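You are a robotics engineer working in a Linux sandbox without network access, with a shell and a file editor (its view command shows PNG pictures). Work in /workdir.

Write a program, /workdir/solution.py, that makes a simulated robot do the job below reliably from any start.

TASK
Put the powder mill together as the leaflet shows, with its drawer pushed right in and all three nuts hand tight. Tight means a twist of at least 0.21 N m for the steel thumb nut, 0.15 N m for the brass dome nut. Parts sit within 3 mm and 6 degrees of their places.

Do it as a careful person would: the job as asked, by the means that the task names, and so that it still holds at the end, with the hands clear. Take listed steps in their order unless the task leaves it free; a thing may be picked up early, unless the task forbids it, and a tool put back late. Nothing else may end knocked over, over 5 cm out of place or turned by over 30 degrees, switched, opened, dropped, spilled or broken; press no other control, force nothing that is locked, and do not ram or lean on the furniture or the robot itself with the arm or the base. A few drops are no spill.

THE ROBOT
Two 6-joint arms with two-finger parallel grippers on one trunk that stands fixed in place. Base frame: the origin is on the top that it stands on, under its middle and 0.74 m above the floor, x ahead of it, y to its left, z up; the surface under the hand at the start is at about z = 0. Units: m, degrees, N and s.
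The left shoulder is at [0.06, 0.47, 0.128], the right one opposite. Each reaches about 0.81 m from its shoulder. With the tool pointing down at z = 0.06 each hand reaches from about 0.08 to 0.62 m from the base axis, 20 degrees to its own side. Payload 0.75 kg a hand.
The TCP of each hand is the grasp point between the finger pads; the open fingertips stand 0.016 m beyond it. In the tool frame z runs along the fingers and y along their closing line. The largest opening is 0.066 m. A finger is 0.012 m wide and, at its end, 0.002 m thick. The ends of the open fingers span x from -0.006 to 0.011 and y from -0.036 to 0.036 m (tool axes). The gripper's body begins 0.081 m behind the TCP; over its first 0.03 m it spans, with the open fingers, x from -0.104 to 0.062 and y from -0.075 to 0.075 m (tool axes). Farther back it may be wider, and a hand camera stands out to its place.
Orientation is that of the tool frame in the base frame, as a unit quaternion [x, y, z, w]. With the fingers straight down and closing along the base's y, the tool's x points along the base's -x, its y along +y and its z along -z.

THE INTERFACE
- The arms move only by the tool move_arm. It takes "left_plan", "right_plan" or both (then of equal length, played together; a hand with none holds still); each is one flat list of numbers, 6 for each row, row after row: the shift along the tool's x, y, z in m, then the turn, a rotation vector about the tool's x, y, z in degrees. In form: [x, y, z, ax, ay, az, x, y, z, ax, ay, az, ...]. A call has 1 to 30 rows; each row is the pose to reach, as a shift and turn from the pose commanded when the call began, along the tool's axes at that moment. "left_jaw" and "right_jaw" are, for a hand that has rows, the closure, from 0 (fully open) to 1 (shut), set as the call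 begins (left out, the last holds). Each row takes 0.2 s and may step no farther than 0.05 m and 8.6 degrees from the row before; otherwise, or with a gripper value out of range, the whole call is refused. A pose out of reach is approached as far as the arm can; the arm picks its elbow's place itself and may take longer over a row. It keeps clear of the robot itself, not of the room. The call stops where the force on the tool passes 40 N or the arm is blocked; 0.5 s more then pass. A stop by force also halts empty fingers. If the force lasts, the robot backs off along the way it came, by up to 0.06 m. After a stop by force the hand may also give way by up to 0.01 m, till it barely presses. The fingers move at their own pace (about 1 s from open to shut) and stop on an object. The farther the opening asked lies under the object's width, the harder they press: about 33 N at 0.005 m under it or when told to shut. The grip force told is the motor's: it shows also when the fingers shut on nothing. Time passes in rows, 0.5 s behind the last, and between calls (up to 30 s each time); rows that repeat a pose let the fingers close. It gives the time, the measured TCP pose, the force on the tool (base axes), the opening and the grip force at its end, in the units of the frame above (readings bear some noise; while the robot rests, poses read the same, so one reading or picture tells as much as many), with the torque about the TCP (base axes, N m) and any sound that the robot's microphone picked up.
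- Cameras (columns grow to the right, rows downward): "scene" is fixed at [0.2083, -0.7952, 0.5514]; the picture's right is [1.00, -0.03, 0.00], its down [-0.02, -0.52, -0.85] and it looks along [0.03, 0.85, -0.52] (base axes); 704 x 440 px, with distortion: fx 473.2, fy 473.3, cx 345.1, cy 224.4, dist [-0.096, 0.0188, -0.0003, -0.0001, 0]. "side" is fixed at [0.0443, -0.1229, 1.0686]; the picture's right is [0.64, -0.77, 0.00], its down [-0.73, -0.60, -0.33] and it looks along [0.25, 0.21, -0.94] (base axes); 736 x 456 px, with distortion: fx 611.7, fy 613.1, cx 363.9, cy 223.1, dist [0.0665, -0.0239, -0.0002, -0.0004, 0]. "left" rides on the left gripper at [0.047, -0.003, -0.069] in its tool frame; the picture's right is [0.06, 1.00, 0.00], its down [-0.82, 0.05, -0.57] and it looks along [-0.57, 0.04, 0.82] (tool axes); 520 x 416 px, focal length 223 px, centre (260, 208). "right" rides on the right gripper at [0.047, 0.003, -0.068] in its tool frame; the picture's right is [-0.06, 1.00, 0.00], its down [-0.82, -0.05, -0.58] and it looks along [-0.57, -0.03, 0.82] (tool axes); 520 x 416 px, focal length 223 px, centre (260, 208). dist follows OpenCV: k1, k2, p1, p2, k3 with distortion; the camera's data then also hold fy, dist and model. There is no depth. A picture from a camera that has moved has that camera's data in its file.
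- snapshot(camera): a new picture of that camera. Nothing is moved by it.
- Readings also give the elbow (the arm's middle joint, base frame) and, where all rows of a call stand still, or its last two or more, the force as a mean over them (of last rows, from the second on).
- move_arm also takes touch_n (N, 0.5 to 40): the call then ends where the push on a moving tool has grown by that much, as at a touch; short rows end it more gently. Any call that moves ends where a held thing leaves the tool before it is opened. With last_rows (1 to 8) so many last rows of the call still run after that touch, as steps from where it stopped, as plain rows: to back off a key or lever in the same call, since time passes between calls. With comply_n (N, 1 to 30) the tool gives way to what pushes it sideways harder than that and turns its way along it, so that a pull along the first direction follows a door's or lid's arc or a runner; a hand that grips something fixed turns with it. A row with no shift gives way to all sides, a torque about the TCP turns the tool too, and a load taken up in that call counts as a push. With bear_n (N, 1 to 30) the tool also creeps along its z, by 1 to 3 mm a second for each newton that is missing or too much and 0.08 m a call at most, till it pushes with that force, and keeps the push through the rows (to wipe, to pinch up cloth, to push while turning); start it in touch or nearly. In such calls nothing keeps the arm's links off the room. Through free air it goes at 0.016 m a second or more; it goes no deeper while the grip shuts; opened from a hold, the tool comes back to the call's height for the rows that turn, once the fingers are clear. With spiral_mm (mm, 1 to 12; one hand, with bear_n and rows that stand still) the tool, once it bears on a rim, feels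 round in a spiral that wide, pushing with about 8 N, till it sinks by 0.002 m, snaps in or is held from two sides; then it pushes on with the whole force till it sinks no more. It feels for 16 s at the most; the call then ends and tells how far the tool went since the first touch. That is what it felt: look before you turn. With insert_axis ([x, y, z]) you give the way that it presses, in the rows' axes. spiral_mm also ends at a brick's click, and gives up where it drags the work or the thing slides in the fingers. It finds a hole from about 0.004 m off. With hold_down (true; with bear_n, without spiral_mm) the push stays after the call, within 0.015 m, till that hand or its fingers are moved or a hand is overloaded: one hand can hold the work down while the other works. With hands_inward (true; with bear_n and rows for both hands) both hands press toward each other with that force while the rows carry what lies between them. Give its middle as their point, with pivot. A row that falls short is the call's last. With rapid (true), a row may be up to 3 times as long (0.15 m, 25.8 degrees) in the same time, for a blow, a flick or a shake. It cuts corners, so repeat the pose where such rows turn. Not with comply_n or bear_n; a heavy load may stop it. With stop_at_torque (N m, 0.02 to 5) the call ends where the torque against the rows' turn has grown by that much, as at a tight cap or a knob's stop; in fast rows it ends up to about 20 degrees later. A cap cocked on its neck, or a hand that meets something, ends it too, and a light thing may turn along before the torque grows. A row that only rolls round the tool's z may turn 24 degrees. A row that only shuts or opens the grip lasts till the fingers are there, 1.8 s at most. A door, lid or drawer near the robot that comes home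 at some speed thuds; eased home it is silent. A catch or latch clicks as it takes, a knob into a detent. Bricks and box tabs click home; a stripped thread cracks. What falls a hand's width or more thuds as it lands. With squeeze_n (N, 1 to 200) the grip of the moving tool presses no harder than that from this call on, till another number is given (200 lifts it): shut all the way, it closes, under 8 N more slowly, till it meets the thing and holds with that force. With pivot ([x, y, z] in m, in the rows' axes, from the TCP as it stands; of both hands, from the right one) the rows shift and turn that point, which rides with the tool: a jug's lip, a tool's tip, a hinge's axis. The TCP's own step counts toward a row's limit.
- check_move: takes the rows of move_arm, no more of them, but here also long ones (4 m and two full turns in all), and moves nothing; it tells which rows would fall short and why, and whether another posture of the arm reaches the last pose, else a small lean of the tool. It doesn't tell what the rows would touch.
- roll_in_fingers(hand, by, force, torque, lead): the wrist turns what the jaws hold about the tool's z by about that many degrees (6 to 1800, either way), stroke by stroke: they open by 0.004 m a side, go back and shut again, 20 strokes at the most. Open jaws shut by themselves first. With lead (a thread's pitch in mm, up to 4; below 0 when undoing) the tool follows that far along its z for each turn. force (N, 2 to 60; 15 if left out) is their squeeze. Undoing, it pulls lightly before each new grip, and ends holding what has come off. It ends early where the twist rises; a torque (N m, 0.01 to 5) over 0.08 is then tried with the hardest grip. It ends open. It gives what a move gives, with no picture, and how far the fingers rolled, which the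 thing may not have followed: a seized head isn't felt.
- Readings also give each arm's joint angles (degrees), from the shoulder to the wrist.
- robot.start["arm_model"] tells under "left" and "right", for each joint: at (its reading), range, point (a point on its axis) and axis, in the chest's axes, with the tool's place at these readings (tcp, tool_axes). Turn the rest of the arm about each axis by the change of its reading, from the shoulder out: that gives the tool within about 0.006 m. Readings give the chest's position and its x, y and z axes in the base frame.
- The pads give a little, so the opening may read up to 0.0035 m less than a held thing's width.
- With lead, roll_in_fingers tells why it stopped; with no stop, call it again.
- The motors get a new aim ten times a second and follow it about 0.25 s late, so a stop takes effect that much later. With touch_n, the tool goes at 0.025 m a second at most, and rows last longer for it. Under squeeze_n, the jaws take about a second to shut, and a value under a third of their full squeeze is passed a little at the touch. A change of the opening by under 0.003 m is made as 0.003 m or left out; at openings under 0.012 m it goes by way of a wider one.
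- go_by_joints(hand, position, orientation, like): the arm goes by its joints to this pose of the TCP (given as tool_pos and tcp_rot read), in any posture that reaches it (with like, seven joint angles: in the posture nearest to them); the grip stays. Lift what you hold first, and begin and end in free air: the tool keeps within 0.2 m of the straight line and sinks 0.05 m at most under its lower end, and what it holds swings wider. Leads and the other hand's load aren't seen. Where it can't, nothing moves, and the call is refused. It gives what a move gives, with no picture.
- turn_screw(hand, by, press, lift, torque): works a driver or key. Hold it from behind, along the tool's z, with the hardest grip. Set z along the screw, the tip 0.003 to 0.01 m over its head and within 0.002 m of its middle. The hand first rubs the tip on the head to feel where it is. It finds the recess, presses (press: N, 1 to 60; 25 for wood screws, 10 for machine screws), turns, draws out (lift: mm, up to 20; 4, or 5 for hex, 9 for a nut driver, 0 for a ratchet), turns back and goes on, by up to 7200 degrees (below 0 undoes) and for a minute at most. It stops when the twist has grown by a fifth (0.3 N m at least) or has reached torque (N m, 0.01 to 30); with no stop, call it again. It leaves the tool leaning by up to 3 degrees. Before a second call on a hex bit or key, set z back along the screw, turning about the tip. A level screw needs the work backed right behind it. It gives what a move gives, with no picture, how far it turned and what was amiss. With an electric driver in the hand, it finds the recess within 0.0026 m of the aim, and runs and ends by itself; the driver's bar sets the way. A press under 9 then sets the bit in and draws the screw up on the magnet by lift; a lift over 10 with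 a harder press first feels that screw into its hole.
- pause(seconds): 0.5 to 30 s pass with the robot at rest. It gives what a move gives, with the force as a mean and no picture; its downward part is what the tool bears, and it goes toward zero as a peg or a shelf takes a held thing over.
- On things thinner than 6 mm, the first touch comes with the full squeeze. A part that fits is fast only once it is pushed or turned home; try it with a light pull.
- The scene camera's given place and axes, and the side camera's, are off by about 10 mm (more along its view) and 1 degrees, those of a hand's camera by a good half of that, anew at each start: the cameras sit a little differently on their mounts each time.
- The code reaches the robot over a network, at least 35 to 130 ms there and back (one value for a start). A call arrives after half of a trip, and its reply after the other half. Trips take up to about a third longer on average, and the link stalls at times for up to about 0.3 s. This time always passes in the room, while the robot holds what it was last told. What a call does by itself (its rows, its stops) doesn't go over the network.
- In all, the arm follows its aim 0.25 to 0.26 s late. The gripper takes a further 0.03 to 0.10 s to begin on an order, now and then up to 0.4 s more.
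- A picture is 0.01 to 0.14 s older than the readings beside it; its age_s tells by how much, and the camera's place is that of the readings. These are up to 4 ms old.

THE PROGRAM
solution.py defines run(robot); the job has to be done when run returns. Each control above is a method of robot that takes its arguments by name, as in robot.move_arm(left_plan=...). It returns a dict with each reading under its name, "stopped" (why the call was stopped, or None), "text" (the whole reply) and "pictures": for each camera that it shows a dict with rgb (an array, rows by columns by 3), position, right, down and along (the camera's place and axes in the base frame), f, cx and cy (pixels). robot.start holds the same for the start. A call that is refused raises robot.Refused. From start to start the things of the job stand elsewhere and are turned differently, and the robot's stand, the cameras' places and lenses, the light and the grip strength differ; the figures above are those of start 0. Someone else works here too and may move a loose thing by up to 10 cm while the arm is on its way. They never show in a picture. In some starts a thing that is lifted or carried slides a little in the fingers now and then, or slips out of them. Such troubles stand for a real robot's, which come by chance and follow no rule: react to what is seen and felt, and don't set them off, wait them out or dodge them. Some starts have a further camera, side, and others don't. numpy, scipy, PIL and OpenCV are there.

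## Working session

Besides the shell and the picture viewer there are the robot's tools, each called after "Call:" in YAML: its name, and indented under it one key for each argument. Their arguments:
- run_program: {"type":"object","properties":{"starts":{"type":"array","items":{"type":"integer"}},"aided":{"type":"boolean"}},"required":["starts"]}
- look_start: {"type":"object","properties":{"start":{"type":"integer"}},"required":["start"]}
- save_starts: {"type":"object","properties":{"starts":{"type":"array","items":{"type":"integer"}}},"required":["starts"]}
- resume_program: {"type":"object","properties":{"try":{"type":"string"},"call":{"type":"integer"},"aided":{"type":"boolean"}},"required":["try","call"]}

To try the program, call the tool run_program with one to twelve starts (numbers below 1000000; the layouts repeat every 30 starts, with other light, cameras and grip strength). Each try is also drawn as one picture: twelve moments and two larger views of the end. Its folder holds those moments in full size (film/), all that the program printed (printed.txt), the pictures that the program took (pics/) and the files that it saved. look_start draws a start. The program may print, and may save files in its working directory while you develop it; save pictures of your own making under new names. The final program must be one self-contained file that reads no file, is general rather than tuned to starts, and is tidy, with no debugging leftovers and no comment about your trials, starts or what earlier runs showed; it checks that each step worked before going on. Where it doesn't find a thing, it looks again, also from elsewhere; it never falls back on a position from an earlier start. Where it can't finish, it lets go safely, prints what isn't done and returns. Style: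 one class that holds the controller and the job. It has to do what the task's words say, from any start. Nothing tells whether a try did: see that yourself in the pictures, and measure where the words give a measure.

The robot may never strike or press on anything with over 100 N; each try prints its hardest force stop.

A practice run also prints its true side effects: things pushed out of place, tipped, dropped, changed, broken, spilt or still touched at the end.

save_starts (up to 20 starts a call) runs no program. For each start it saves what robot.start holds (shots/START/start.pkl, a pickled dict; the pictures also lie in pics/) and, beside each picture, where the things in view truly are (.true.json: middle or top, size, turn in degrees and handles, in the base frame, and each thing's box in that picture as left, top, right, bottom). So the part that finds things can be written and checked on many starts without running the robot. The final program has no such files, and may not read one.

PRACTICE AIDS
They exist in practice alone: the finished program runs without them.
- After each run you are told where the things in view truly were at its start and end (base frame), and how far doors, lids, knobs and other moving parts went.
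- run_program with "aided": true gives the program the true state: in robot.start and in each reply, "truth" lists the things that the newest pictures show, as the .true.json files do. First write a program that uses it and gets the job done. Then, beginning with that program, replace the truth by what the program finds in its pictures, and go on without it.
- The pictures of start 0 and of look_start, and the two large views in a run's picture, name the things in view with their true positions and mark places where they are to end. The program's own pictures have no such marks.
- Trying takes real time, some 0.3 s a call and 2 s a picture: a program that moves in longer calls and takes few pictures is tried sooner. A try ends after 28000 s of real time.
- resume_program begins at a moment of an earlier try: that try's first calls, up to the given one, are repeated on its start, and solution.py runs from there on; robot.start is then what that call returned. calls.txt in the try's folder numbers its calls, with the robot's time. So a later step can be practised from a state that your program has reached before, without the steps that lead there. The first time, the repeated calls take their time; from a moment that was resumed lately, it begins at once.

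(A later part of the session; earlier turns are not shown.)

```bash
cd /workdir; python3 -c "
import pickle, numpy as np
for s in range(30):
    d=pickle.load(open(f'shots/{s}/start.pkl','rb'))
    print(s, d['left_tool_pos'], d['left_tcp_rot'], d['right_tool_pos'], d['right_tcp_rot'], d['chest position'], {c:(np.round(p['position'],2).tolist(),round(p['f']),p['rgb'].shape[:2]) for c,p in d['pictures'].items() if c in('scene','side')}, d['pictures']['left']['f'],d['pictures']['right']['f'], d['arm_model']['left']['point'][0],d['arm_model']['right']['point'][0])
"
```

```text
0 [0.3105, 0.1721, 0.2838] [0.0, 1.0, 0.005, -0.003] [0.28, -0.0767, 0.2826] [0.0, 1.0, -0.007, -0.004] [-0.0001, -0.0001, 0.128] {'scene': ([0.21, -0.8, 0.55], 473, (440, 704)), 'side': ([0.04, -0.12, 1.07], 612, (456, 736))} 222.9 222.9 [0.06, 0.47, -0.048] [0.06, -0.47, -0.048]
1 [0.3168, 0.1599, 0.284] [0.001, 1.0, 0.005, -0.003] [0.2712, -0.1041, 0.2834] [0.001, 1.0, -0.005, -0.002] [0.0002, 0.0001, 0.1278] {'scene': ([0.06, -0.84, 0.43], 553, (440, 704)), 'side': ([0.04, 0.3, 1.06], 493, (456, 736))} 222.9 222.9 [0.06, 0.47, -0.048] [0.06, -0.47, -0.048]
2 [0.3965, 0.4707, 0.281] [0.0, 1.0, 0.0, -0.006] [0.3826, -0.3714, 0.2842] [-0.001, 1.0, -0.003, -0.004] [-0.0001, -0.0, 0.1279] {'scene': ([-0.56, 0.91, 0.73], 553, (440, 704)), 'side': ([0.01, 0.14, 1.11], 613, (456, 736))} 222.9 222.9 [0.06, 0.47, -0.048] [0.06, -0.47, -0.048]
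3 [0.2737, 0.0971, 0.2831] [0.0, 1.0, 0.006, -0.003] [0.306, -0.179, 0.284] [-0.001, 1.0, -0.004, -0.004] [0.0001, -0.0, 0.128] {'scene': ([-0.36, -0.58, 0.47], 462, (440, 704)), 'side': ([-0.21, 0.14, 1.32], 613, (456, 736))} 222.9 222.9 [0.06, 0.47, -0.048] [0.06, -0.47, -0.048]
4 [0.2771, 0.0872, 0.2834] [0.0, 1.0, 0.006, -0.003] [0.3271, -0.1368, 0.2835] [0.0, 1.0, -0.005, -0.005] [-0.0002, -0.0001, 0.1279] {'scene': ([-0.2, -0.59, 0.54], 474, (440, 704)), 'side': ([0.04, 0.1, 1.05], 504, (456, 736))} 222.9 222.9 [0.06, 0.47, -0.048] [0.06, -0.47, -0.048]
5 [0.3969, 0.4693, 0.2797] [-0.001, 1.0, 0.002, -0.004] [0.3877, -0.3629, 0.2842] [0.001, 1.0, -0.003, -0.005] [-0.0001, -0.0, 0.1281] {'scene': ([-0.06, -1.34, 0.56], 553, (440, 704)), 'side': ([0.46, -0.2, 1.56], 613, (456, 736))} 222.9 222.9 [0.06, 0.47, -0.048] [0.06, -0.47, -0.048]
6 [0.2881, 0.0392, 0.283] [0.001, 1.0, 0.006, -0.003] [0.3322, -0.2544, 0.2842] [0.0, 1.0, -0.004, -0.005] [0.0, -0.0001, 0.1281] {'scene': ([0.06, -0.85, 0.57], 538, (440, 704)), 'side': ([0.03, 0.14, 1.07], 609, (456, 736))} 222.9 222.9 [0.06, 0.47, -0.048] [0.06, -0.47, -0.048]
7 [0.2683, 0.1112, 0.3145] [0.0, 1.0, 0.006, -0.003] [0.2768, -0.0873, 0.2828] [0.0, 1.0, -0.007, -0.004] [0.0001, -0.0001, 0.128] {'scene': ([-0.39, -0.53, 0.44], 499, (440, 704)), 'side': ([-0.04, 0.49, 1.34], 613, (456, 736))} 222.9 222.9 [0.06, 0.47, -0.048] [0.06, -0.47, -0.048]
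8 [0.327, 0.1375, 0.2831] [0.001, 1.0, 0.006, -0.004] [0.3249, -0.1419, 0.284] [0.001, 1.0, -0.005, -0.003] [-0.0, -0.0001, 0.1281] {'scene': ([-0.79, 0.77, 0.5], 553, (440, 704)), 'side': ([0.18, 0.31, 1.1], 455, (456, 736))} 222.9 222.9 [0.06, 0.47, -0.048] [0.06, -0.47, -0.048]
9 [0.2729, 0.0986, 0.2836] [0.001, 1.0, 0.005, -0.003] [0.3079, -0.1764, 0.2846] [0.0, 1.0, -0.004, -0.003] [-0.0, 0.0001, 0.128] {'scene': ([-0.49, -0.52, 0.48], 541, (440, 704)), 'side': ([-0.15, 0.11, 1.39], 613, (456, 736))} 222.9 222.9 [0.06, 0.47, -0.048] [0.06, -0.47, -0.048]
10 [0.2849, 0.0588, 0.2826] [0.0, 1.0, 0.008, -0.003] [0.3105, -0.1715, 0.2837] [0.0, 1.0, -0.004, -0.004] [0.0001, -0.0, 0.128] {'scene': ([0.21, 0.73, 0.48], 553, (440, 704)), 'side': ([0.01, -0.16, 1.03], 472, (456, 736))} 222.9 222.9 [0.06, 0.47, -0.048] [0.06, -0.47, -0.048]
11 [0.2737, 0.0984, 0.2839] [0.0, 1.0, 0.006, -0.003] [0.2737, -0.098, 0.3075] [0.0, 1.0, -0.006, -0.003] [-0.0002, -0.0, 0.1278] {'scene': ([-0.48, -0.44, 0.56], 553, (440, 704)), 'side': ([-0.2, 0.27, 1.32], 613, (456, 736))} 222.9 222.9 [0.06, 0.47, -0.048] [0.06, -0.47, -0.048]
12 [0.2849, 0.0555, 0.2835] [0.001, 1.0, 0.006, -0.004] [0.2937, -0.1986, 0.2843] [0.0, 1.0, -0.004, -0.004] [-0.0, -0.0001, 0.1281] {'scene': ([-0.33, -0.62, 0.52], 535, (440, 704)), 'side': ([0.05, 0.24, 1.03], 613, (456, 736))} 222.9 222.9 [0.06, 0.47, -0.048] [0.06, -0.47, -0.048]
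13 [0.2843, 0.0565, 0.2829] [0.001, 1.0, 0.007, -0.004] [0.2833, -0.2133, 0.2842] [0.0, 1.0, -0.004, -0.004] [0.0002, -0.0001, 0.128] {'scene': ([0.57, 0.77, 0.6], 518, (440, 704)), 'side': ([-0.26, -0.1, 1.44], 613, (456, 736))} 222.9 222.9 [0.06, 0.47, -0.048] [0.06, -0.47, -0.048]
14 [0.3, 0.4704, 0.326] [0.0, 1.0, -0.001, -0.003] [0.2959, -0.3648, 0.3366] [-0.001, 1.0, -0.003, -0.004] [-0.0001, 0.0, 0.1279] {'scene': ([0.35, -0.92, 0.58], 488, (440, 704)), 'side': ([-0.07, -0.14, 1.17], 590, (456, 736))} 222.9 222.9 [0.06, 0.47, -0.048] [0.06, -0.47, -0.048]
15 [0.3003, 0.4701, 0.3254] [0.0, 1.0, 0.001, -0.004] [0.248, -0.3785, 0.3364] [0.0, 1.0, -0.003, -0.003] [0.0001, 0.0002, 0.1281] {'scene': ([0.22, -1.07, 0.53], 533, (440, 704)), 'side': ([0.08, -0.46, 1.17], 613, (456, 736))} 222.9 222.9 [0.06, 0.47, -0.048] [0.06, -0.47, -0.048]
16 [0.2744, 0.0955, 0.2838] [0.0, 1.0, 0.005, -0.004] [0.3965, -0.4704, 0.2784] [-0.001, 1.0, 0.001, -0.006] [0.0, -0.0001, 0.1278] {'scene': ([0.05, -1.03, 0.37], 553, (440, 704)), 'side': ([0.03, -0.09, 1.17], 494, (456, 736))} 222.9 222.9 [0.06, 0.47, -0.048] [0.06, -0.47, -0.048]
17 [0.2999, 0.4695, 0.3253] [0.0, 1.0, 0.001, -0.004] [0.2922, -0.2014, 0.3202] [0.0, 1.0, -0.005, -0.003] [0.0, -0.0001, 0.1278] {'scene': ([-0.35, -0.58, 0.5], 546, (440, 704)), 'side': ([-0.05, 0.12, 1.08], 561, (456, 736))} 222.9 222.9 [0.06, 0.47, -0.048] [0.06, -0.47, -0.048]
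18 [0.2796, 0.0803, 0.2834] [0.0, 1.0, 0.006, -0.004] [0.3063, -0.1786, 0.2841] [0.0, 1.0, -0.004, -0.004] [-0.0002, 0.0001, 0.1282] {'scene': ([-0.41, 0.61, 0.48], 553, (440, 704)), 'side': ([-0.09, -0.17, 1.44], 606, (456, 736))} 222.9 222.9 [0.06, 0.47, -0.048] [0.06, -0.47, -0.048]
19 [0.3084, 0.1742, 0.2838] [0.0, 1.0, 0.004, -0.004] [0.2688, -0.1093, 0.2837] [0.0, 1.0, -0.005, -0.003] [-0.0001, -0.0001, 0.1279] {'scene': ([-0.47, 0.99, 0.61], 553, (440, 704)), 'side': ([-0.04, -0.19, 1.06], 469, (456, 736))} 222.9 222.9 [0.06, 0.47, -0.048] [0.06, -0.47, -0.048]
20 [0.3004, 0.4698, 0.3259] [-0.001, 1.0, 0.001, -0.003] [0.3402, -0.4816, 0.3359] [0.001, 1.0, 0.0, -0.004] [0.0, -0.0001, 0.128] {'scene': ([0.01, -1.01, 0.57], 553, (440, 704)), 'side': ([-0.29, -0.06, 1.5], 613, (456, 736))} 222.9 222.9 [0.06, 0.47, -0.048] [0.06, -0.47, -0.048]
21 [0.2844, 0.0615, 0.2836] [0.0, 1.0, 0.006, -0.003] [0.3217, -0.2678, 0.285] [0.0, 1.0, -0.003, -0.002] [-0.0001, 0.0001, 0.1281] {'scene': ([-0.41, -0.62, 0.52], 544, (440, 704)), 'side': ([0.08, -0.1, 1.11], 423, (456, 736))} 222.9 222.9 [0.06, 0.47, -0.048] [0.06, -0.47, -0.048]
22 [0.2852, 0.0554, 0.2829] [0.0, 1.0, 0.006, -0.004] [0.3136, -0.1643, 0.2838] [-0.002, 1.0, -0.004, -0.006] [0.0002, -0.0, 0.1281] {'scene': ([0.56, -0.87, 0.45], 500, (440, 704)), 'side': ([-0.05, 0.01, 1.14], 613, (456, 736))} 222.9 222.9 [0.06, 0.47, -0.048] [0.06, -0.47, -0.048]
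23 [0.3005, 0.4699, 0.3252] [0.003, 1.0, 0.001, -0.004] [0.2781, -0.2201, 0.3328] [-0.001, 1.0, -0.003, -0.003] [0.0001, -0.0001, 0.1282] {'scene': ([-0.61, 0.99, 0.52], 553, (440, 704)), 'side': ([0.04, 0.26, 1.12], 613, (456, 736))} 222.9 222.9 [0.06, 0.47, -0.048] [0.06, -0.47, -0.048]
24 [0.3002, 0.4705, 0.3249] [0.001, 1.0, 0.001, -0.005] [0.295, -0.3999, 0.3238] [-0.002, 1.0, -0.002, -0.003] [-0.0001, 0.0, 0.128] {'scene': ([0.06, -1.35, 0.41], 553, (440, 704)), 'side': ([-0.12, 0.03, 1.12], 513, (456, 736))} 222.9 222.9 [0.06, 0.47, -0.048] [0.06, -0.47, -0.048]
25 [0.2843, 0.059, 0.2832] [0.001, 1.0, 0.006, -0.004] [0.2557, -0.1378, 0.3103] [0.0, 1.0, -0.004, -0.004] [0.0, -0.0002, 0.128] {'scene': ([0.55, -0.85, 0.49], 458, (440, 704)), 'side': ([0.04, -0.23, 1.12], 516, (456, 736))} 222.9 222.9 [0.06, 0.47, -0.048] [0.06, -0.47, -0.048]
26 [0.3973, 0.4702, 0.3047] [0.001, 1.0, 0.0, -0.004] [0.285, -0.3577, 0.3088] [-0.001, 1.0, -0.003, -0.003] [-0.0001, -0.0, 0.128] {'scene': ([-0.42, 0.71, 0.43], 508, (440, 704)), 'side': ([-0.18, 0.07, 1.15], 613, (456, 736))} 222.9 222.9 [0.06, 0.47, -0.048] [0.06, -0.47, -0.048]
27 [0.2816, 0.0704, 0.2839] [0.001, 1.0, 0.004, -0.003] [0.2969, -0.1939, 0.2844] [-0.001, 1.0, -0.004, -0.004] [0.0, -0.0001, 0.1279] {'scene': ([-0.34, 0.54, 0.54], 553, (440, 704)), 'side': ([0.03, -0.04, 1.07], 567, (456, 736))} 222.9 222.9 [0.06, 0.47, -0.048] [0.06, -0.47, -0.048]
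28 [0.2752, 0.0934, 0.2832] [-0.001, 1.0, 0.006, -0.003] [0.2985, -0.1916, 0.2844] [-0.001, 1.0, -0.004, -0.003] [-0.0, 0.0002, 0.1278] {'scene': ([0.15, 0.76, 0.52], 498, (440, 704)), 'side': ([-0.12, 0.12, 1.37], 613, (456, 736))} 222.9 222.9 [0.06, 0.47, -0.048] [0.06, -0.47, -0.048]
29 [0.3007, 0.4696, 0.3258] [-0.001, 1.0, 0.001, -0.003] [0.3817, -0.4243, 0.3045] [0.0, 1.0, -0.002, -0.006] [0.0, -0.0001, 0.128] {'scene': ([0.06, -1.06, 0.54], 553, (440, 704)), 'side': ([-0.29, 0.1, 1.49], 613, (456, 736))} 222.9 222.9 [0.06, 0.47, -0.048] [0.06, -0.47, -0.048]
```

View /workdir/runs/003_start2/pics/000_side.png

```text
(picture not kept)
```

```bash
cd /workdir; python3 -c "
from PIL import Image
im=Image.open('shots/2/pics/000_side.png').crop((270,0,600,330)).resize((1320,1320),Image.LANCZOS); im.save('tmp/a.png')
"; ls runs/003_start2 runs/003_start2/pics
```

```text
runs/003_start2:
pics

runs/003_start2/pics:
000_left.json
000_left.png
000_right.json
000_right.png
000_scene.json
000_scene.png
000_side.json
000_side.png
```

View /workdir/tmp/a.png

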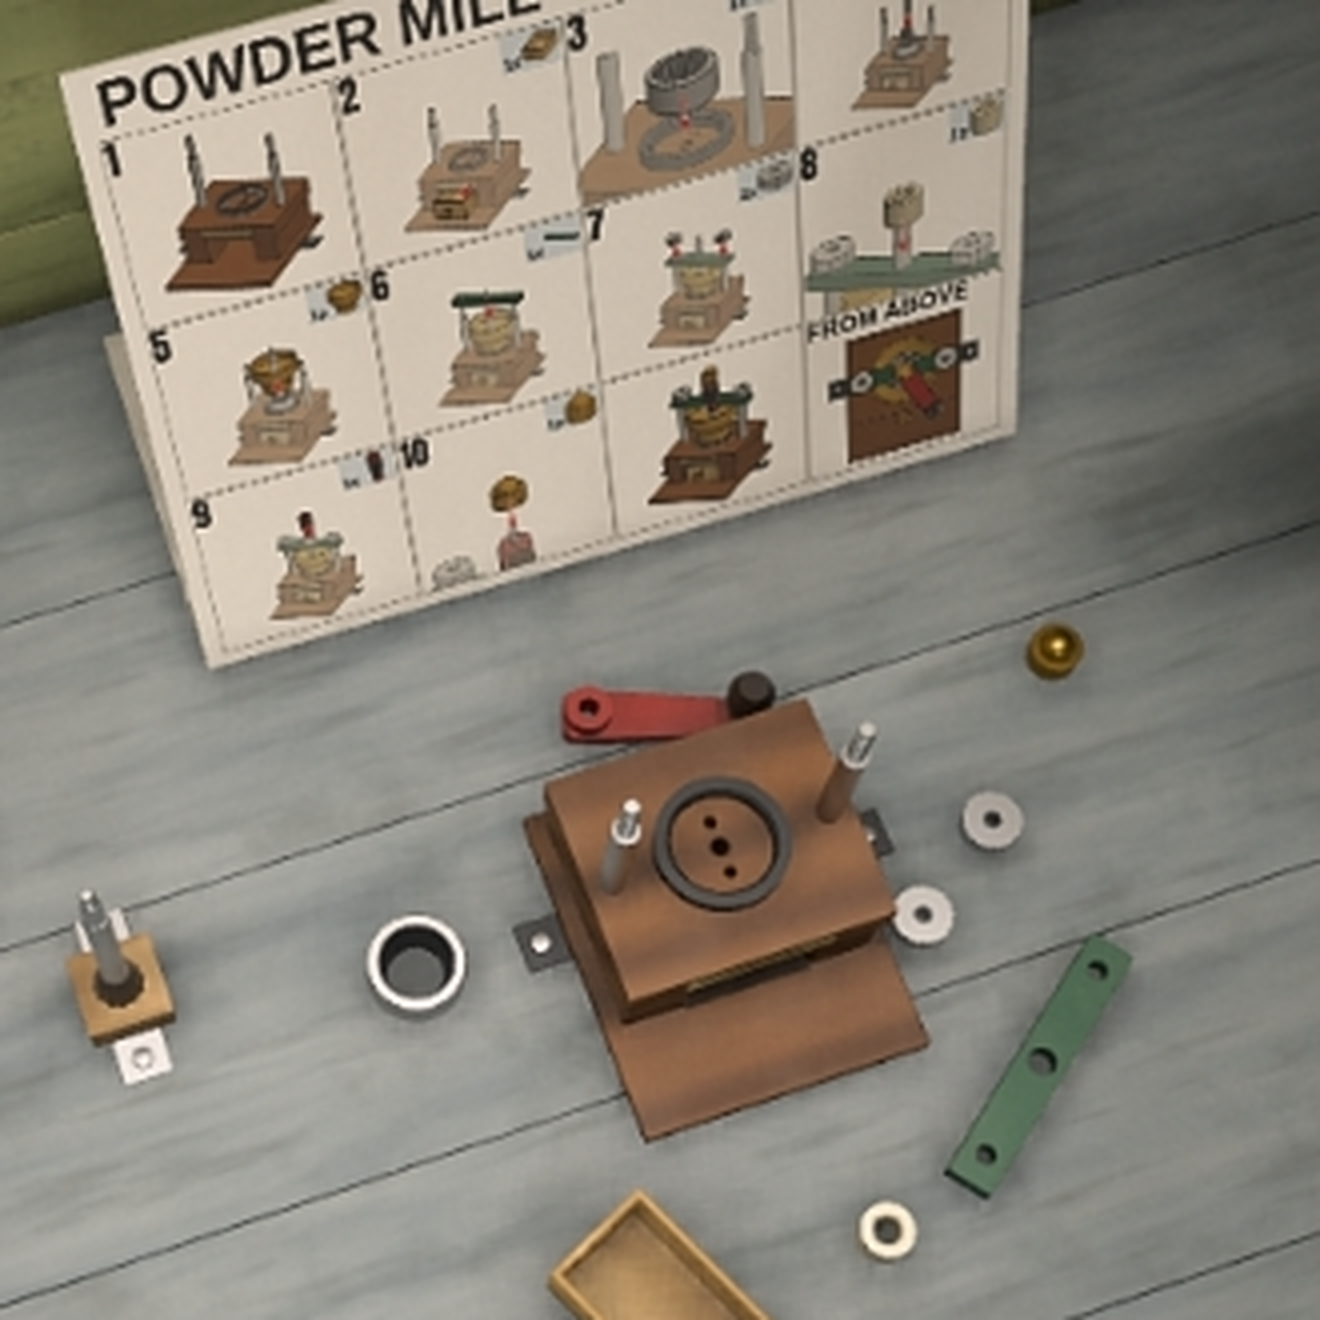

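```bash
mkdir -p /workdir/dev && cd /workdir && cat > dev/base.py <<'EOF'
import numpy as np, pickle, os, sys, time
from scipy.spatial.transform import Rotation as Rot
DOWN = np.array([[-1.,0,0],[0,1,0],[0,0,-1]])
def Rz(d): return Rot.from_euler('z',d,degrees=True).as_matrix()
def Ry(d): return Rot.from_euler('y',d,degrees=True).as_matrix()
def Rx(d): return Rot.from_euler('x',d,degrees=True).as_matrix()
class Ex:
    def __init__(s, robot):
        s.r=robot; s.last=robot.start; s.log=[]; s.cmd={}
        for h in('left','right'):
            s.cmd[h]=s.pose(h)
    def pose(s,h):
        return np.array(s.last[h+'_tool_pos']), Rot.from_quat(s.last[h+'_tcp_rot']).as_matrix()
    def note(s,tag,rep):
        if 'left_tool_pos' in rep: s.last=rep
        s.log.append((tag,rep,dict(s.cmd)))
        return rep
    def move(s,h,p,R,step=0.04,astep=8,hold=0,jaw=None,**kw):
        p=np.array(p,float)
        while True:
            p0,R0=s.cmd[h]
            d=R0.T@(p-p0); rv=Rot.from_matrix(R0.T@R).as_rotvec(degrees=True)
            n=int(max(1,np.ceil(np.linalg.norm(d)/step),np.ceil(np.linalg.norm(rv)/astep)))
            m=min(n,30-hold)
            rows=[np.r_[d,rv]*(k+1)/n for k in range(m)]
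            rows+= [rows[-1]]*hold
            a={h+'_plan':[float(x) for x in np.ravel(rows)]}
            if jaw is not None: a[h+'_jaw']=jaw
            rep=s.r.move_arm(**a,**kw)
            s.cmd[h]=(p0+R0@rows[-1][:3],R0@Rot.from_rotvec(rows[-1][3:],degrees=True).as_matrix())
            s.note('move',rep)
            if rep['stopped']: print('STOP',rep['stopped']); return rep
            if m==n: return rep
    def snap(s,c,tag=''):
        return s.note('snap:'+c+':'+tag,s.r.snapshot(camera=c))
    def save(s):
        pickle.dump((s.r.start,s.log),open('log.pkl','wb'))
EOF
cat > solution.py <<'EOF'
import sys, os
print(os.getcwd(), os.path.exists('/workdir/dev/base.py'))
sys.path.insert(0,'/workdir/dev')
from base import *
def run(robot):
    e=Ex(robot)
    print(robot.start.keys()); print(robot.start.get('truth'))
    print([a for a in dir(robot) if not a.startswith('_')])
    t=time.time()
    r=e.move('right',[0.36,-0.15,0.25],DOWN)
    print(time.time()-t, r.keys(), r['text'], r['pictures'].keys())
    t=time.time()
    r=e.snap('right')
    print(time.time()-t, r.keys(), r['text'], r['pictures'].keys())
    print(r.get('truth'))
    r=robot.check_move(right_plan=[-0.5,0,0,0,0,0]); print(r)
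    for y in (0.02,-0.1,-0.22):
        r=e.move('right',[0.45,y,0.24],Ry(-10)@DOWN)
        print(r['text'])
        e.snap('right')
    e.save()
EOF
```

```text
(no output)
```

Call:
run_program:
  starts: [2]
  aided: true

```text
start 2: the program ran to its end; ended at 6 s after 9 calls; force stops 0; side effects: none; picture: runs/004_start2/film.png
truly, at the start (base frame, m): powder drawer middle [0.134, -0.027, 0.017], turned -61.0 degrees; ring burr middle [0.322, 0.042, 0.011], turned -147.0 degrees; burr spindle middle [0.346, 0.176, 0.078], turned -86.0 degrees; brass hopper middle [0.44, 0.283, 0.027], turned -1.0 degrees; green bridge bar middle [0.207, -0.223, 0.006], turned -48.0 degrees; cream spacer collar middle [0.15, -0.13, 0.009], turned -96.0 degrees; red crank middle [0.415, -0.107, 0.022], turned -105.0 degrees; steel thumb nut middle [0.287, -0.193, 0.007], turned 0.0 degrees; steel thumb nut middle [0.323, -0.239, 0.007], turned 173.0 degrees; brass dome nut middle [0.4, -0.298, 0.011], turned 16.0 degrees; mould leaflet middle [0.511, 0.625, 0.133], turned -86.0 degrees; pale mould half middle [0.273, 0.432, 0.023], turned 9.0 degrees; red spring clip middle [0.318, 0.345, 0.016], turned -91.0 degrees; red spring clip middle [0.224, 0.338, 0.016], turned -79.0 degrees; mill leaflet middle [0.603, -0.105, 0.133], turned -87.0 degrees; dark mould half middle [0.245, 0.781, 0.023], turned 0.0 degrees
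truly, at the end (base frame, m): powder drawer middle [0.134, -0.027, 0.017], turned -61.0 degrees; ring burr middle [0.322, 0.042, 0.011], turned -147.0 degrees; burr spindle middle [0.346, 0.176, 0.078], turned -86.0 degrees; brass hopper middle [0.44, 0.283, 0.027], turned -1.0 degrees; green bridge bar middle [0.207, -0.223, 0.006], turned -48.0 degrees; cream spacer collar middle [0.15, -0.13, 0.009], turned -96.0 degrees; red crank middle [0.415, -0.107, 0.022], turned -105.0 degrees; steel thumb nut middle [0.287, -0.193, 0.007], turned 0.0 degrees; steel thumb nut middle [0.323, -0.239, 0.007], turned 173.0 degrees; brass dome nut middle [0.4, -0.298, 0.011], turned 16.0 degrees; mould leaflet middle [0.511, 0.625, 0.133], turned -86.0 degrees; pale mould half middle [0.273, 0.432, 0.023], turned 9.0 degrees; red spring clip middle [0.318, 0.345, 0.016], turned -91.0 degrees; mill leaflet middle [0.603, -0.105, 0.133], turned -87.0 degrees; red spring clip middle [0.224, 0.338, 0.016], turned -79.0 degrees; dark mould half middle [0.245, 0.781, 0.023], turned 0.0 degrees
 0.0, 'tilt': 0, 'foot_top_z': [0.0, 0.046]}], 'pictures': {}}
t: 3.2
left_tool_pos: [0.3966, 0.4705, 0.281]
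left_tcp_rot: [0.0, 1.0, 0.0, -0.006]
left_force: [-2.4, 0.1, -1.8]
left_moment: [-0.03, -0.31, -0.03]
left_gripper_width: 0.0661
left_gripper_force: 0.1
left_joint angles: [-0.1, -3.1, 0.0, 83.5, 0.0, 100.4, -0.2]
left_elbow: [0.1031, 0.4702, 0.431]
right_tool_pos: [0.4025, -0.0704, 0.2455]
right_tcp_rot: [0.001, 0.999, -0.003, 0.041]
right_force: [-5.4, -7.0, -1.6]
right_moment: [0.36, -0.2, 0.04]
right_gripper_width: 0.0661
right_gripper_force: 0.2
right_joint angles: [50.9, 45.8, 0.0, 14.1, -4.3, 117.2, 48.8]
right_elbow: [0.2221, -0.2709, 0.2941]
right hand out of reach, approached as far as the arm can: row 3 (row 3: the arm is stretched; short by 0.026 m and 1.0 degrees)
right joints allow a turn about the tool's z of: [120.0, -220.0]
chest position: [-0.0001, -0.0, 0.1279]
chest axes: [[1.0, 0.0, 0.0], [0.0, 1.0, 0.0], [0.0, 0.0, 1.0]]
t: 4.7
left_tool_pos: [0.3966, 0.4704, 0.281]
left_tcp_rot: [0.0, 1.0, 0.0, -0.006]
left_force: [-1.8, 0.1, -2.5]
left_moment: [0.0, -0.33, -0.04]
left_gripper_width: 0.0661
left_gripper_force: 0.1
left_joint angles: [-0.1, -3.1, 0.0, 83.5, 0.0, 100.4, -0.2]
left_elbow: [0.1031, 0.4702, 0.431]
right_tool_pos: [0.4038, -0.1871, 0.236]
right_tcp_rot: [0.0, 0.999, -0.01, 0.033]
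right_force: [13.9, 12.9, 7.8]
right_moment: [-0.28, 0.21, -0.1]
right_gripper_width: 0.0661
right_gripper_force: 0.1
right_joint angles: [40.9, 16.0, 0.0, 67.2, -3.4, 94.8, 40.6]
right_elbow: [0.1659, -0.3781, 0.4001]
right joints allow a turn about the tool's z of: [130.0, -210.0]
chest position: [-0.0001, -0.0, 0.1279]
chest axes: [[1.0, 0.0, 0.0], [0.0, 1.0, 0.0], [0.0, 0.0, 1.0]]
t: 6.0
left_tool_pos: [0.3966, 0.4704, 0.281]
left_tcp_rot: [0.0, 1.0, 0.0, -0.006]
left_force: [-2.6, 1.0, -2.3]
left_moment: [-0.04, -0.29, -0.02]
left_gripper_width: 0.0661
left_gripper_force: 0.1
left_joint angles: [-0.1, -3.1, 0.0, 83.5, 0.0, 100.4, -0.2]
left_elbow: [0.1031, 0.4702, 0.431]
right_tool_pos: [0.4037, -0.3092, 0.2387]
right_tcp_rot: [0.0, 0.999, -0.006, 0.032]
right_force: [13.1, 6.6, 6.9]
right_moment: [-0.25, 0.31, -0.05]
right_gripper_width: 0.0661
right_gripper_force: 0.1
right_joint angles: [26.3, 1.8, 0.0, 85.9, -2.3, 89.3, 26.2]
right_elbow: [0.1221, -0.4392, 0.4262]
right joints allow a turn about the tool's z of: [150.0, -200.0]
chest position: [-0.0001, -0.0, 0.1279]
chest axes: [[1.0, 0.0, 0.0], [0.0, 1.0, 0.0], [0.0, 0.0, 1.0]]
```

```bash
cd /workdir/runs/004_start2; ls -R .; cut -c1-700 printed.txt | head -70; cat calls.txt | cut -c1-400
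```

```text
.:
calls.txt
film
film.png
log.pkl
pics
printed.txt
solution.py

./film:
00_0s.png
01_0s.png
02_0s.png
03_6s.png
04_6s.png
05_6s.png
06_6s.png
07_6s.png
08_6s.png
09_6s.png
10_6s.png
11_6s.png

./pics:
000_left.json
000_left.png
000_right.json
000_right.png
000_scene.json
000_scene.png
000_side.json
000_side.png
002_right.json
002_right.png
005_right.json
005_right.png
007_right.json
007_right.png
010_right.json
010_right.png
/workdir/runs/004_start2 True
dict_keys(['stopped', 'text', 't', 'left_tool_pos', 'left_tcp_rot', 'left_force', 'left_moment', 'left_gripper_width', 'left_gripper_force', 'left_joint angles', 'left_elbow', 'right_tool_pos', 'right_tcp_rot', 'right_force', 'right_moment', 'right_gripper_width', 'right_gripper_force', 'right_joint angles', 'right_elbow', 'chest position', 'chest axes', 'truth', 'pictures', 'arm_model'])
[{'name': 'powder drawer', 'centre': [0.134, -0.027, 0.017], 'size': [0.056, 0.107, 0.033], 'yaw': -61.0, 'tilt': 0, 'foot_top_z': [0.0, 0.033]}, {'name': 'ring burr', 'centre': [0.322, 0.042, 0.011], 'size': [0.046, 0.046, 0.022], 'yaw': -147.0, 'tilt': 0, 'foot_top_z': [0.0, 0.022]}, {'name': 'burr spindle', 'centre': [0.346, 0.176, 0.078], 'size': [0.024, 0.024, 0.141], 'yaw': -86.0, 'tilt': 0, 'foot_top_z': [0.008, 0.149]}, {'name': 'brass hopper', 'centre': [0.44, 0.283, 0.027], 'size': [0.086, 0.086, 0.054], 'yaw': -1.0, 'tilt': 0, 'foot_top_z': [0.0, 0.054]}, {'name': 'green bridge bar', 'centre': [0.207, -0.223, 0.006], 'size': [0.134, 0.022, 0.012], 'yaw': -48.0, 'tilt': 0, 'foot_to
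['Refused', 'start']
1.9827144145965576 dict_keys(['stopped', 'text', 't', 'left_tool_pos', 'left_tcp_rot', 'left_force', 'left_moment', 'left_gripper_width', 'left_gripper_force', 'left_joint angles', 'left_elbow', 'right_tool_pos', 'right_tcp_rot', 'right_force', 'right_moment', 'right_gripper_width', 'right_gripper_force', 'right_joint angles', 'right_elbow', "right joints allow a turn about the tool's z of", 'chest position', 'chest axes', 'truth', 'pictures']) t: 1.8
left_tool_pos: [0.3966, 0.4705, 0.281]
left_tcp_rot: [0.0, 1.0, 0.0, -0.006]
left_force: [-2.4, 0.5, -1.3]
left_moment: [-0.01, -0.33, -0.05]
left_gripper_width: 0.0661
left_gripper_force: 0.0
left_joint angles: [-0.1, -3.1, 0.0, 83.5, 0.0, 100.4, -0.2]
left_elbow: [0.1031, 0.4702, 0.431]
right_tool_pos: [0.3591, -0.152, 0.25]
right_tcp_rot: [-0.002, 1.0, -0.002, 0.002]
right_force: [-11.8, -12.9, -9.8]
right_moment: [0.25, -0.27, 0.0]
right_gripper_width: 0.0661
right_gripper_force: 0.0
right_joint angles: [46.9, 16.2, 0.0, 64.2, -0.2, 99.6, 46.6]
right_elbow: [0.1558, -0.367, 0.4]
right joints allow a turn about the tool's z of: [120.0, -220.0]
chest position: [-0.0001, -0.0, 0.1279]
chest axes: [[1.0, 0.0, 0.0], [0.0, 1.0, 0.0], [0.0, 0.0, 1.0]] dict_keys([])
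0.9913904666900635 dict_keys(['stopped', 'text', 'taken', 'truth', 'pictures']) taken dict_keys(['right'])
[{'name': 'powder drawer', 'centre': [0.134, -0.027, 0.017], 'size': [0.056, 0.107, 0.033], 'yaw': -61.0, 'tilt': 0, 'foot_top_z': [0.0, 0.033]}, {'name': 'ring burr', 'centre': [0.322, 0.042, 0.011], 'size': [0.046, 0.046, 0.022], 'yaw': -147.0, 'tilt': 0, 'foot_top_z': [0.0, 0.022]}, {'name': 'burr spindle', 'centre': [0.346, 0.176, 0.078], 'size': [0.024, 0.024, 0.141], 'yaw': -86.0, 'tilt': 0, 'foot_top_z': [0.008, 0.149]}, {'name': 'brass hopper', 'centre': [0.44, 0.283, 0.027], 'size': [0.086, 0.086, 0.054], 'yaw': -1.0, 'tilt': 0, 'foot_top_z': [0.0, 0.054]}, {'name': 'green bridge bar', 'centre': [0.207, -0.223, 0.006], 'size': [0.134, 0.022, 0.012], 'yaw': -48.0, 'tilt': 0, 'foot_to
{'stopped': None, 'text': 'right hand would fall short: row 1 (row 1: the arm is stretched; short by 0.401 m and 0.0 degrees; no clear posture reaches the last pose from here)', 'right hand would fall short': 'row 1 (row 1: the arm is stretched; short by 0.401 m and 0.0 degrees; no clear posture reaches the last pose from here)', 'truth': [{'name': 'powder drawer', 'centre': [0.134, -0.027, 0.017], 'size': [0.056, 0.107, 0.033], 'yaw': -61.0, 'tilt': 0, 'foot_top_z': [0.0, 0.033]}, {'name': 'ring burr', 'centre': [0.322, 0.042, 0.011], 'size': [0.046, 0.046, 0.022], 'yaw': -147.0, 'tilt': 0, 'foot_top_z': [0.0, 0.022]}, {'name': 'burr spindle', 'centre': [0.346, 0.176, 0.078], 'size': [0.024
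t: 3.2
left_tool_pos: [0.3966, 0.4705, 0.281]
left_tcp_rot: [0.0, 1.0, 0.0, -0.006]
left_force: [-2.4, 0.1, -1.8]
left_moment: [-0.03, -0.31, -0.03]
left_gripper_width: 0.0661
left_gripper_force: 0.1
left_joint angles: [-0.1, -3.1, 0.0, 83.5, 0.0, 100.4, -0.2]
left_elbow: [0.1031, 0.4702, 0.431]
right_tool_pos: [0.4025, -0.0704, 0.2455]
right_tcp_rot: [0.001, 0.999, -0.003, 0.041]
right_force: [-5.4, -7.0, -1.6]
right_moment: [0.36, -0.2, 0.04]
right_gripper_width: 0.0661
right_gripper_force: 0.2
right_joint angles: [50.9, 45.8, 0.0, 14.1, -4.3, 117.2, 48.8]
right_elbow: [0.2221, -0.2709, 0.2941]
right hand out of reach, approached as far as the arm can: row 3 (row 3: the arm is stretched; short by 0.026 m and 1.0 degrees)
right joints allow a turn about the tool's z of: [120.0, -220.0]
chest position: [-0.0001, -0.0, 0.1279]
chest axes: [[1.0, 0.0, 0.0], [0.0, 1.0, 0.0], [0.0, 0.0, 1.0]]
t: 4.7
left_tool_pos: [0.3966, 0.4704, 0.281]
left_tcp_rot: [0.0, 1.0, 0.0, -0.006]
left_force: [-1.8, 0.1, -2.5]
left_moment: [0.0, -0.33, -0.04]
left_gripper_width: 0.0661
left_gripper_force: 0.1
left_joint angles: [-0.1, -3.1, 0.0, 83.5, 0.0, 100.4, -0.2]
left_elbow: [0.1031, 0.4702, 0.431]
right_tool_pos: [0.4038, -0.1871, 0.236]
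right_tcp_rot: [0.0, 0.999, -0.01, 0.033]
right_force: [13.9, 12.9, 7.8]
right_moment: [-0.28, 0.21, -0.1]
right_gripper_width: 0.0661
right_gripper_force: 0.1
right_joint angles: [40.9, 16.0, 0.0, 67.2, -3.4, 94.8, 40.6]
right_elbow: [0.1659, -0.3781, 0.4001]
right joints allow a turn about the tool's z of: [130.0, -210.0]
chest position: [-0.0001, -0.0, 0.1279]
chest axes: [[1.0, 0.0, 0.0], [0.0, 1.0, 0.0], [0.0, 0.0, 1.0]]
t: 6.0
left_tool_pos: [0.3966, 0.4704, 0.281]
1 1.8 s move_arm
2 1.9 s snapshot
3 1.9 s check_move
4 3.2 s move_arm
5 3.2 s snapshot
6 4.7 s move_arm
7 4.8 s snapshot
8 6.0 s move_arm
9 6.1 s snapshot
```

View /workdir/runs/004_start2/film.png

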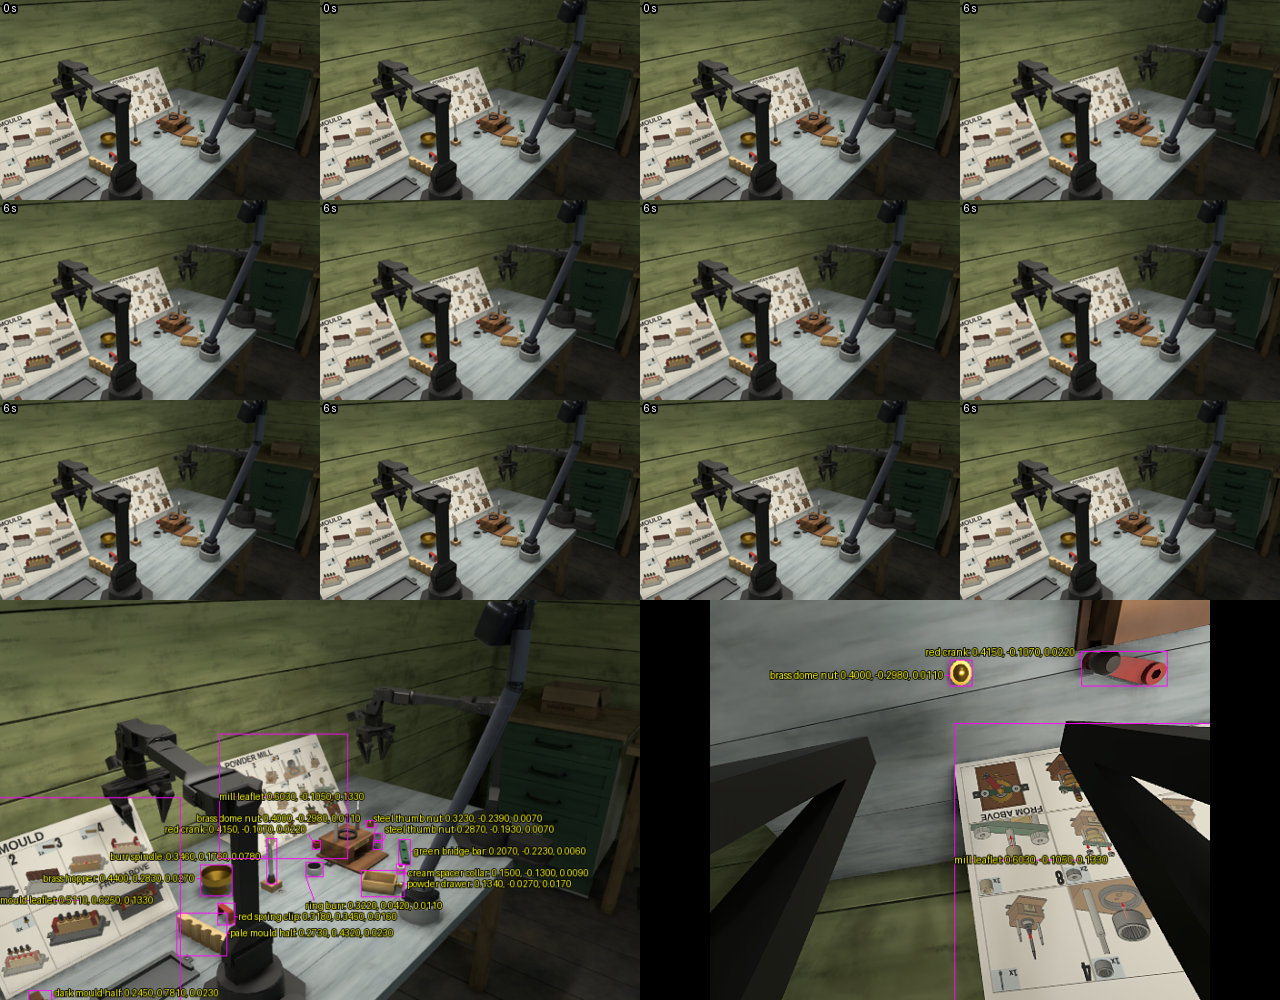

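```bash
cd /workdir && cat > dev/kin.py <<'EOF'
import numpy as np
from scipy.spatial.transform import Rotation as Rot
from base import Rx,Ry,Rz,DOWN
SH={'left':np.array([0.06,0.47,0.128]),'right':np.array([0.06,-0.47,0.128])}
SG={'left':-1.,'right':1.}
LIM=np.array([[-175,175],[-104,70],[2,178],[-175,175],[-105,126],[-175,175.]])
L3=0.1997
def q6(rep,h):
    q=np.array(rep[h+'_joint angles']); return q[[0,1,3,4,5,6]]
def fk(h,q,frames=False):
    s=SG[h]
    R1=Rz(s*q[0]); R2=R1@Ry(q[1]); el=SH[h]+R2@[0.06,0,0.3]
    R3=R2@Ry(q[2]); w=el+R3@[0,0,0.3]
    R4=R3@Rz(s*q[3]); R5=R4@Ry(q[4]); R6=R5@Rz(s*q[5])
    p=w+R6@[0,0,L3]
    if frames:
        return p,R6,[SH[h],SH[h],el,w,w,w],[s*R1[:,2],R2[:,1],R3[:,1],s*R4[:,2],R5[:,1],s*R6[:,2]]
    return p,R6
def ik(h,p,R,flip=False):
    s=SG[h]; w=np.asarray(p)-R[:,2]*L3-SH[h]
    q1=np.degrees(np.arctan2(w[1],w[0])); r=np.hypot(w[0],w[1]); d=np.hypot(r,w[2])
    a=np.hypot(.06,.3); b=.3; off=np.degrees(np.arctan2(.06,.3))
    c=(d*d-a*a-b*b)/(2*a*b)
    if abs(c)>1: return None
    e=np.arccos(c)
    q2=np.degrees(np.arctan2(r,w[2])-np.arctan2(b*np.sin(e),a+b*np.cos(e)))-off
    q3=np.degrees(e)+off
    M=(Rz(q1)@Ry(q2+q3)).T@R
    q5=np.degrees(np.arccos(np.clip(M[2,2],-1,1))); q4=np.degrees(np.arctan2(M[1,2],M[0,2])); q7=np.degrees(np.arctan2(M[2,1],-M[2,0]))
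    if flip: q5=-q5; q4=(q4+360)%360-180; q7=(q7+360)%360-180
    return np.array([s*q1,q2,q3,s*q4,q5,s*q7])
def ok(q,m=3): return q is not None and np.all(q>LIM[:,0]+m) and np.all(q<LIM[:,1]-m) and q[2]>22
if __name__=='__main__':
    import pickle
    for st in (0,2,14):
        d=pickle.load(open(f'/workdir/shots/{st}/start.pkl','rb'))
        for h in SH:
            q=np.array(d['arm_model'][h]['at'])[[0,1,3,4,5,6]]
            p,R,pts,ax=fk(h,q,True); Rm=Rot.from_quat(d[h+'_tcp_rot']).as_matrix()
            print(h,np.round((p-d[h+'_tool_pos'])*1000,1),np.round(Rot.from_matrix(R.T@Rm).as_rotvec(degrees=True),2),np.round(ik(h,d[h+'_tool_pos'],Rm)-q,2), np.abs(np.array(ax)-np.array(d['arm_model'][h]['axis'])[[0,1,3,4,5,6]]).max())
            c=d['pictures'][h]; print('   cam',np.round(Rm.T@(c['position']-d[h+'_tool_pos']),4),np.round(Rm.T@np.c_[c['right'],c['down'],c['along']],3).T.tolist())
EOF
cd dev; python3 kin.py
```

```text
left [ 0.2 -0.4 -0.1] [ 0.07 -0.13 -0.04] [ 0.01 -0.21  0.26 -0.06 -0.19  0.04] 0.00013813132704140578
   cam [ 0.0476 -0.0024 -0.0685] [[0.06, 0.998, -0.0], [-0.818, 0.049, -0.573], [-0.572, 0.034, 0.82]]
right [-0.   0.4 -0.3] [-0.03 -0.05  0.05] [-0.02 -0.13  0.15 -0.03 -0.06  0.03] 8.799464895131726e-05
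   cam [ 0.0461  0.0023 -0.0676] [[-0.059, 0.998, 0.001], [-0.818, -0.048, -0.574], [-0.573, -0.035, 0.819]]
left [ 0.4 -0.1  0.2] [-0.02 -0.05 -0.05] [-0.01 -0.11  0.16 -0.02 -0.1   0.04] 8.013900220000354e-05
   cam [ 0.0479 -0.0023 -0.0685] [[0.059, 0.998, 0.002], [-0.817, 0.05, -0.574], [-0.574, 0.032, 0.818]]
right [0.2 0.  0.3] [ 0.05 -0.13 -0.04] [ 0.06 -0.13  0.21 -0.09 -0.19 -0.  ] 9.340728496864265e-05
   cam [ 0.0462  0.002  -0.068 ] [[-0.062, 0.998, 0.001], [-0.817, -0.05, -0.574], [-0.573, -0.036, 0.819]]
left [ 0.5 -0.1  0. ] [-0.01 -0.05 -0.01] [-0.02 -0.12  0.11 -0.01 -0.03 -0.01] 6.793832490455641e-05
   cam [ 0.0478 -0.0024 -0.0682] [[0.06, 0.998, -0.0], [-0.816, 0.049, -0.576], [-0.575, 0.035, 0.817]]
right [0.5 0.1 0. ] [ 0.03 -0.1   0.  ] [ 0.08 -0.15  0.14 -0.08 -0.07  0.06] 0.0001165201827556439
   cam [ 0.0458  0.0019 -0.0678] [[-0.061, 0.998, -0.001], [-0.816, -0.05, -0.575], [-0.574, -0.034, 0.818]]
```

```bash
cd /workdir && cat > dev/ex2.py <<'EOF'
from base import *
from kin import *
CAMP=np.array([0.047,0,-0.068]); CAMA=np.array([-0.574,0,0.819])
def orient(h,p,lean,roll):
    az=np.degrees(np.arctan2(p[1]-SH[h][1],p[0]-SH[h][0]))
    return Rz(az)@Ry(-lean)@Rz(roll)@DOWN
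class Ex2(Ex):
    def goq(s,h,p,R,jaw=None,hold=0,**kw):
        q1=ik(h,p,R)
        if not ok(q1): print('unreachable',h,np.round(p,3),q1); return None
        q0=ik(h,*s.cmd[h])
        n=1
        while True:
            P=[fk(h,q0+(q1-q0)*k/n) for k in range(n+1)]
            if all(np.linalg.norm(a[0]-b[0])<0.04 and Rot.from_matrix(a[1].T@b[1]).magnitude()<np.radians(7.5) for a,b in zip(P,P[1:])): break
            n+=1
        P=P[1:]+[P[-1]]*hold
        while P:
            p0,R0=s.cmd[h]; rows=[]
            for pp,RR in P[:20]: rows.append(np.r_[R0.T@(pp-p0),Rot.from_matrix(R0.T@RR).as_rotvec(degrees=True)])
            a={h+'_plan':[float(x) for x in np.ravel(rows)]}
            if jaw is not None: a[h+'_jaw']=jaw
            rep=s.r.move_arm(**a,**kw); s.cmd[h]=P[:20][-1]; P=P[20:]
            s.note('move',rep)
            bad=[k for k in rep if 'reach' in k or 'short' in k]
            if rep['stopped'] or bad:
                print('STOP',rep['stopped'],[(k,rep[k]) for k in bad]); s.cmd[h]=s.pose(h); return rep
        return rep
    def view(s,h,target,dist,lean,roll,tag='',zmin=0.0,off=0):
        R=orient(h,target,lean,roll)
        a=Ry(-off)@CAMA
        p=np.array(target)-R@(a*dist+CAMP)
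        if p[2]<zmin: print('too low',tag,p); return
        if s.goq(h,p,R,hold=1) is None: return
        r=s.snap(h,tag); print(tag,np.round(p,3),np.round((s.pose(h)[0]-p)*1000,1)); return r
    def up(s,h,z=0.26):
        p,R=s.cmd[h]; p=p.copy(); p[2]=max(z,p[2])
        while not ok(ik(h,p,R)): p[:2]+= (SH[h][:2]-p[:2])*0.03
        s.goq(h,p,R)
EOF
cat > solution.py <<'EOF'
import sys
sys.path.insert(0,'/workdir/dev')
from ex2 import *
def run(robot):
    e=Ex2(robot)
    h='right'
    # leaflet
    for y,z in ((-0.22,0.17),(-0.22,0.08),(-0.12,0.06),(-0.12,0.17),(-0.0,0.19),(0.0,0.09)):
        tgt=np.array([0.507+z*0.72-0.052*(y+0.105),y,z])
        R=Rz(15)@Ry(-22)@DOWN
        p=tgt-R@(CAMA*0.16+CAMP)
        if y>-0.15: p[2]=max(p[2],0.12)
        if y==-0.22: 
            if e.goq(h,p,R,hold=1): e.snap(h,'leaf')
        else:
            if p[2]>0.13 and e.goq(h,p,R,hold=1): e.snap(h,'leaf')
    e.up(h,0.27)
    M=np.array([0.325,-0.09,0.06])
    for lean,roll,d in ((0,0,.25),(15,0,.3),(20,90,.25),(20,160,.22),(35,165,.22),(10,160,.3),(0,100,.27),(0,45,.27),(0,-45,.27),(10,-90,.27),(20,-150,.24),(35,-165,.28),(50,-165,.3),(70,-168,.3)):
        e.view(h,M,d,lean,roll,'mill',zmin=0.17,off=0)
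    e.up(h,0.27)
    e.goq(h,[0.3,-0.42,0.28],DOWN)
    h='left'
    for lean,roll,d in ((20,0,.35),(35,-90,.3),(40,-160,.3),(40,160,.26)):
        e.view(h,M,d,lean,roll,'mill',zmin=0.19,off=0)
    e.snap('side')
    e.save()
EOF
```

```text
(no output)
```

Call:
run_program:
  starts: [2]
  aided: true

```text
start 2: the program ran to its end; ended at 78 s after 49 calls; force stops 0; side effects: none; picture: runs/005_start2/film.png
truly, at the start (base frame, m): powder drawer middle [0.134, -0.027, 0.017], turned -61.0 degrees; ring burr middle [0.322, 0.042, 0.011], turned -147.0 degrees; burr spindle middle [0.346, 0.176, 0.078], turned -86.0 degrees; brass hopper middle [0.44, 0.283, 0.027], turned -1.0 degrees; green bridge bar middle [0.207, -0.223, 0.006], turned -48.0 degrees; cream spacer collar middle [0.15, -0.13, 0.009], turned -96.0 degrees; red crank middle [0.415, -0.107, 0.022], turned -105.0 degrees; steel thumb nut middle [0.287, -0.193, 0.007], turned 0.0 degrees; steel thumb nut middle [0.323, -0.239, 0.007], turned 173.0 degrees; brass dome nut middle [0.4, -0.298, 0.011], turned 16.0 degrees; mould leaflet middle [0.511, 0.625, 0.133], turned -86.0 degrees; pale mould half middle [0.273, 0.432, 0.023], turned 9.0 degrees; red spring clip middle [0.318, 0.345, 0.016], turned -91.0 degrees; red spring clip middle [0.224, 0.338, 0.016], turned -79.0 degrees; mill leaflet middle [0.603, -0.105, 0.133], turned -87.0 degrees; dark mould half middle [0.245, 0.781, 0.023], turned 0.0 degrees
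truly, at the end (base frame, m): powder drawer middle [0.134, -0.027, 0.017], turned -61.0 degrees; ring burr middle [0.322, 0.042, 0.011], turned -147.0 degrees; burr spindle middle [0.346, 0.176, 0.078], turned -86.0 degrees; brass hopper middle [0.44, 0.283, 0.027], turned -1.0 degrees; green bridge bar middle [0.207, -0.223, 0.006], turned -48.0 degrees; cream spacer collar middle [0.15, -0.13, 0.009], turned -96.0 degrees; red crank middle [0.415, -0.107, 0.022], turned -105.0 degrees; steel thumb nut middle [0.287, -0.193, 0.007], turned 0.0 degrees; steel thumb nut middle [0.323, -0.239, 0.007], turned 173.0 degrees; brass dome nut middle [0.4, -0.298, 0.011], turned 16.0 degrees; mill leaflet middle [0.603, -0.105, 0.133], turned -87.0 degrees
unreachable right [ 0.575 -0.017  0.232] None
mill [ 0.27  -0.169  0.197] [ 3.3  0.7 -6.3]
mill [ 0.23  -0.227  0.199] [ 1.2  0.5 -1.7]
mill [ 0.377 -0.184  0.189] [-3.8 -1.1  0.2]
mill [ 0.365 -0.08   0.191] [ 0.2 -2.7 -0.3]
mill [ 0.341 -0.103  0.196] [  3.1   1.1 -10.1]
unreachable right [ 0.409 -0.045  0.255] None
mill [ 0.423 -0.135  0.213] [-1.4 -0.1  1. ]
mill [ 0.344 -0.196  0.213] [ 2.9  2.  -7.8]
mill [ 0.219 -0.109  0.213] [ 2.6  2.8 -8.6]
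mill [ 0.221 -0.05   0.211] [-0.1 -2.6 -2.8]
mill [ 0.305 -0.04   0.208] [-1.1 -1.3 -0.2]
mill [ 0.299 -0.075  0.255] [ 1.3  3.4 -8.8]
unreachable right [ 0.265 -0.119  0.267] [ 62.43933594 -19.56084057 116.36553778 -10.10807262  33.84030352
 178.14947215]
mill [ 0.232 -0.178  0.236] [ 2.1  2.2 -1.7]
mill [0.231 0.108 0.213] [ 1.1 -1.4 -9.2]
mill [0.395 0.056 0.206] [-2.6  1.6 -2.6]
mill [ 0.353 -0.05   0.272] [ 0.8  1.9 -3. ]
mill [ 0.285 -0.087  0.233] [ 0.2  0.3 -2.7]
```

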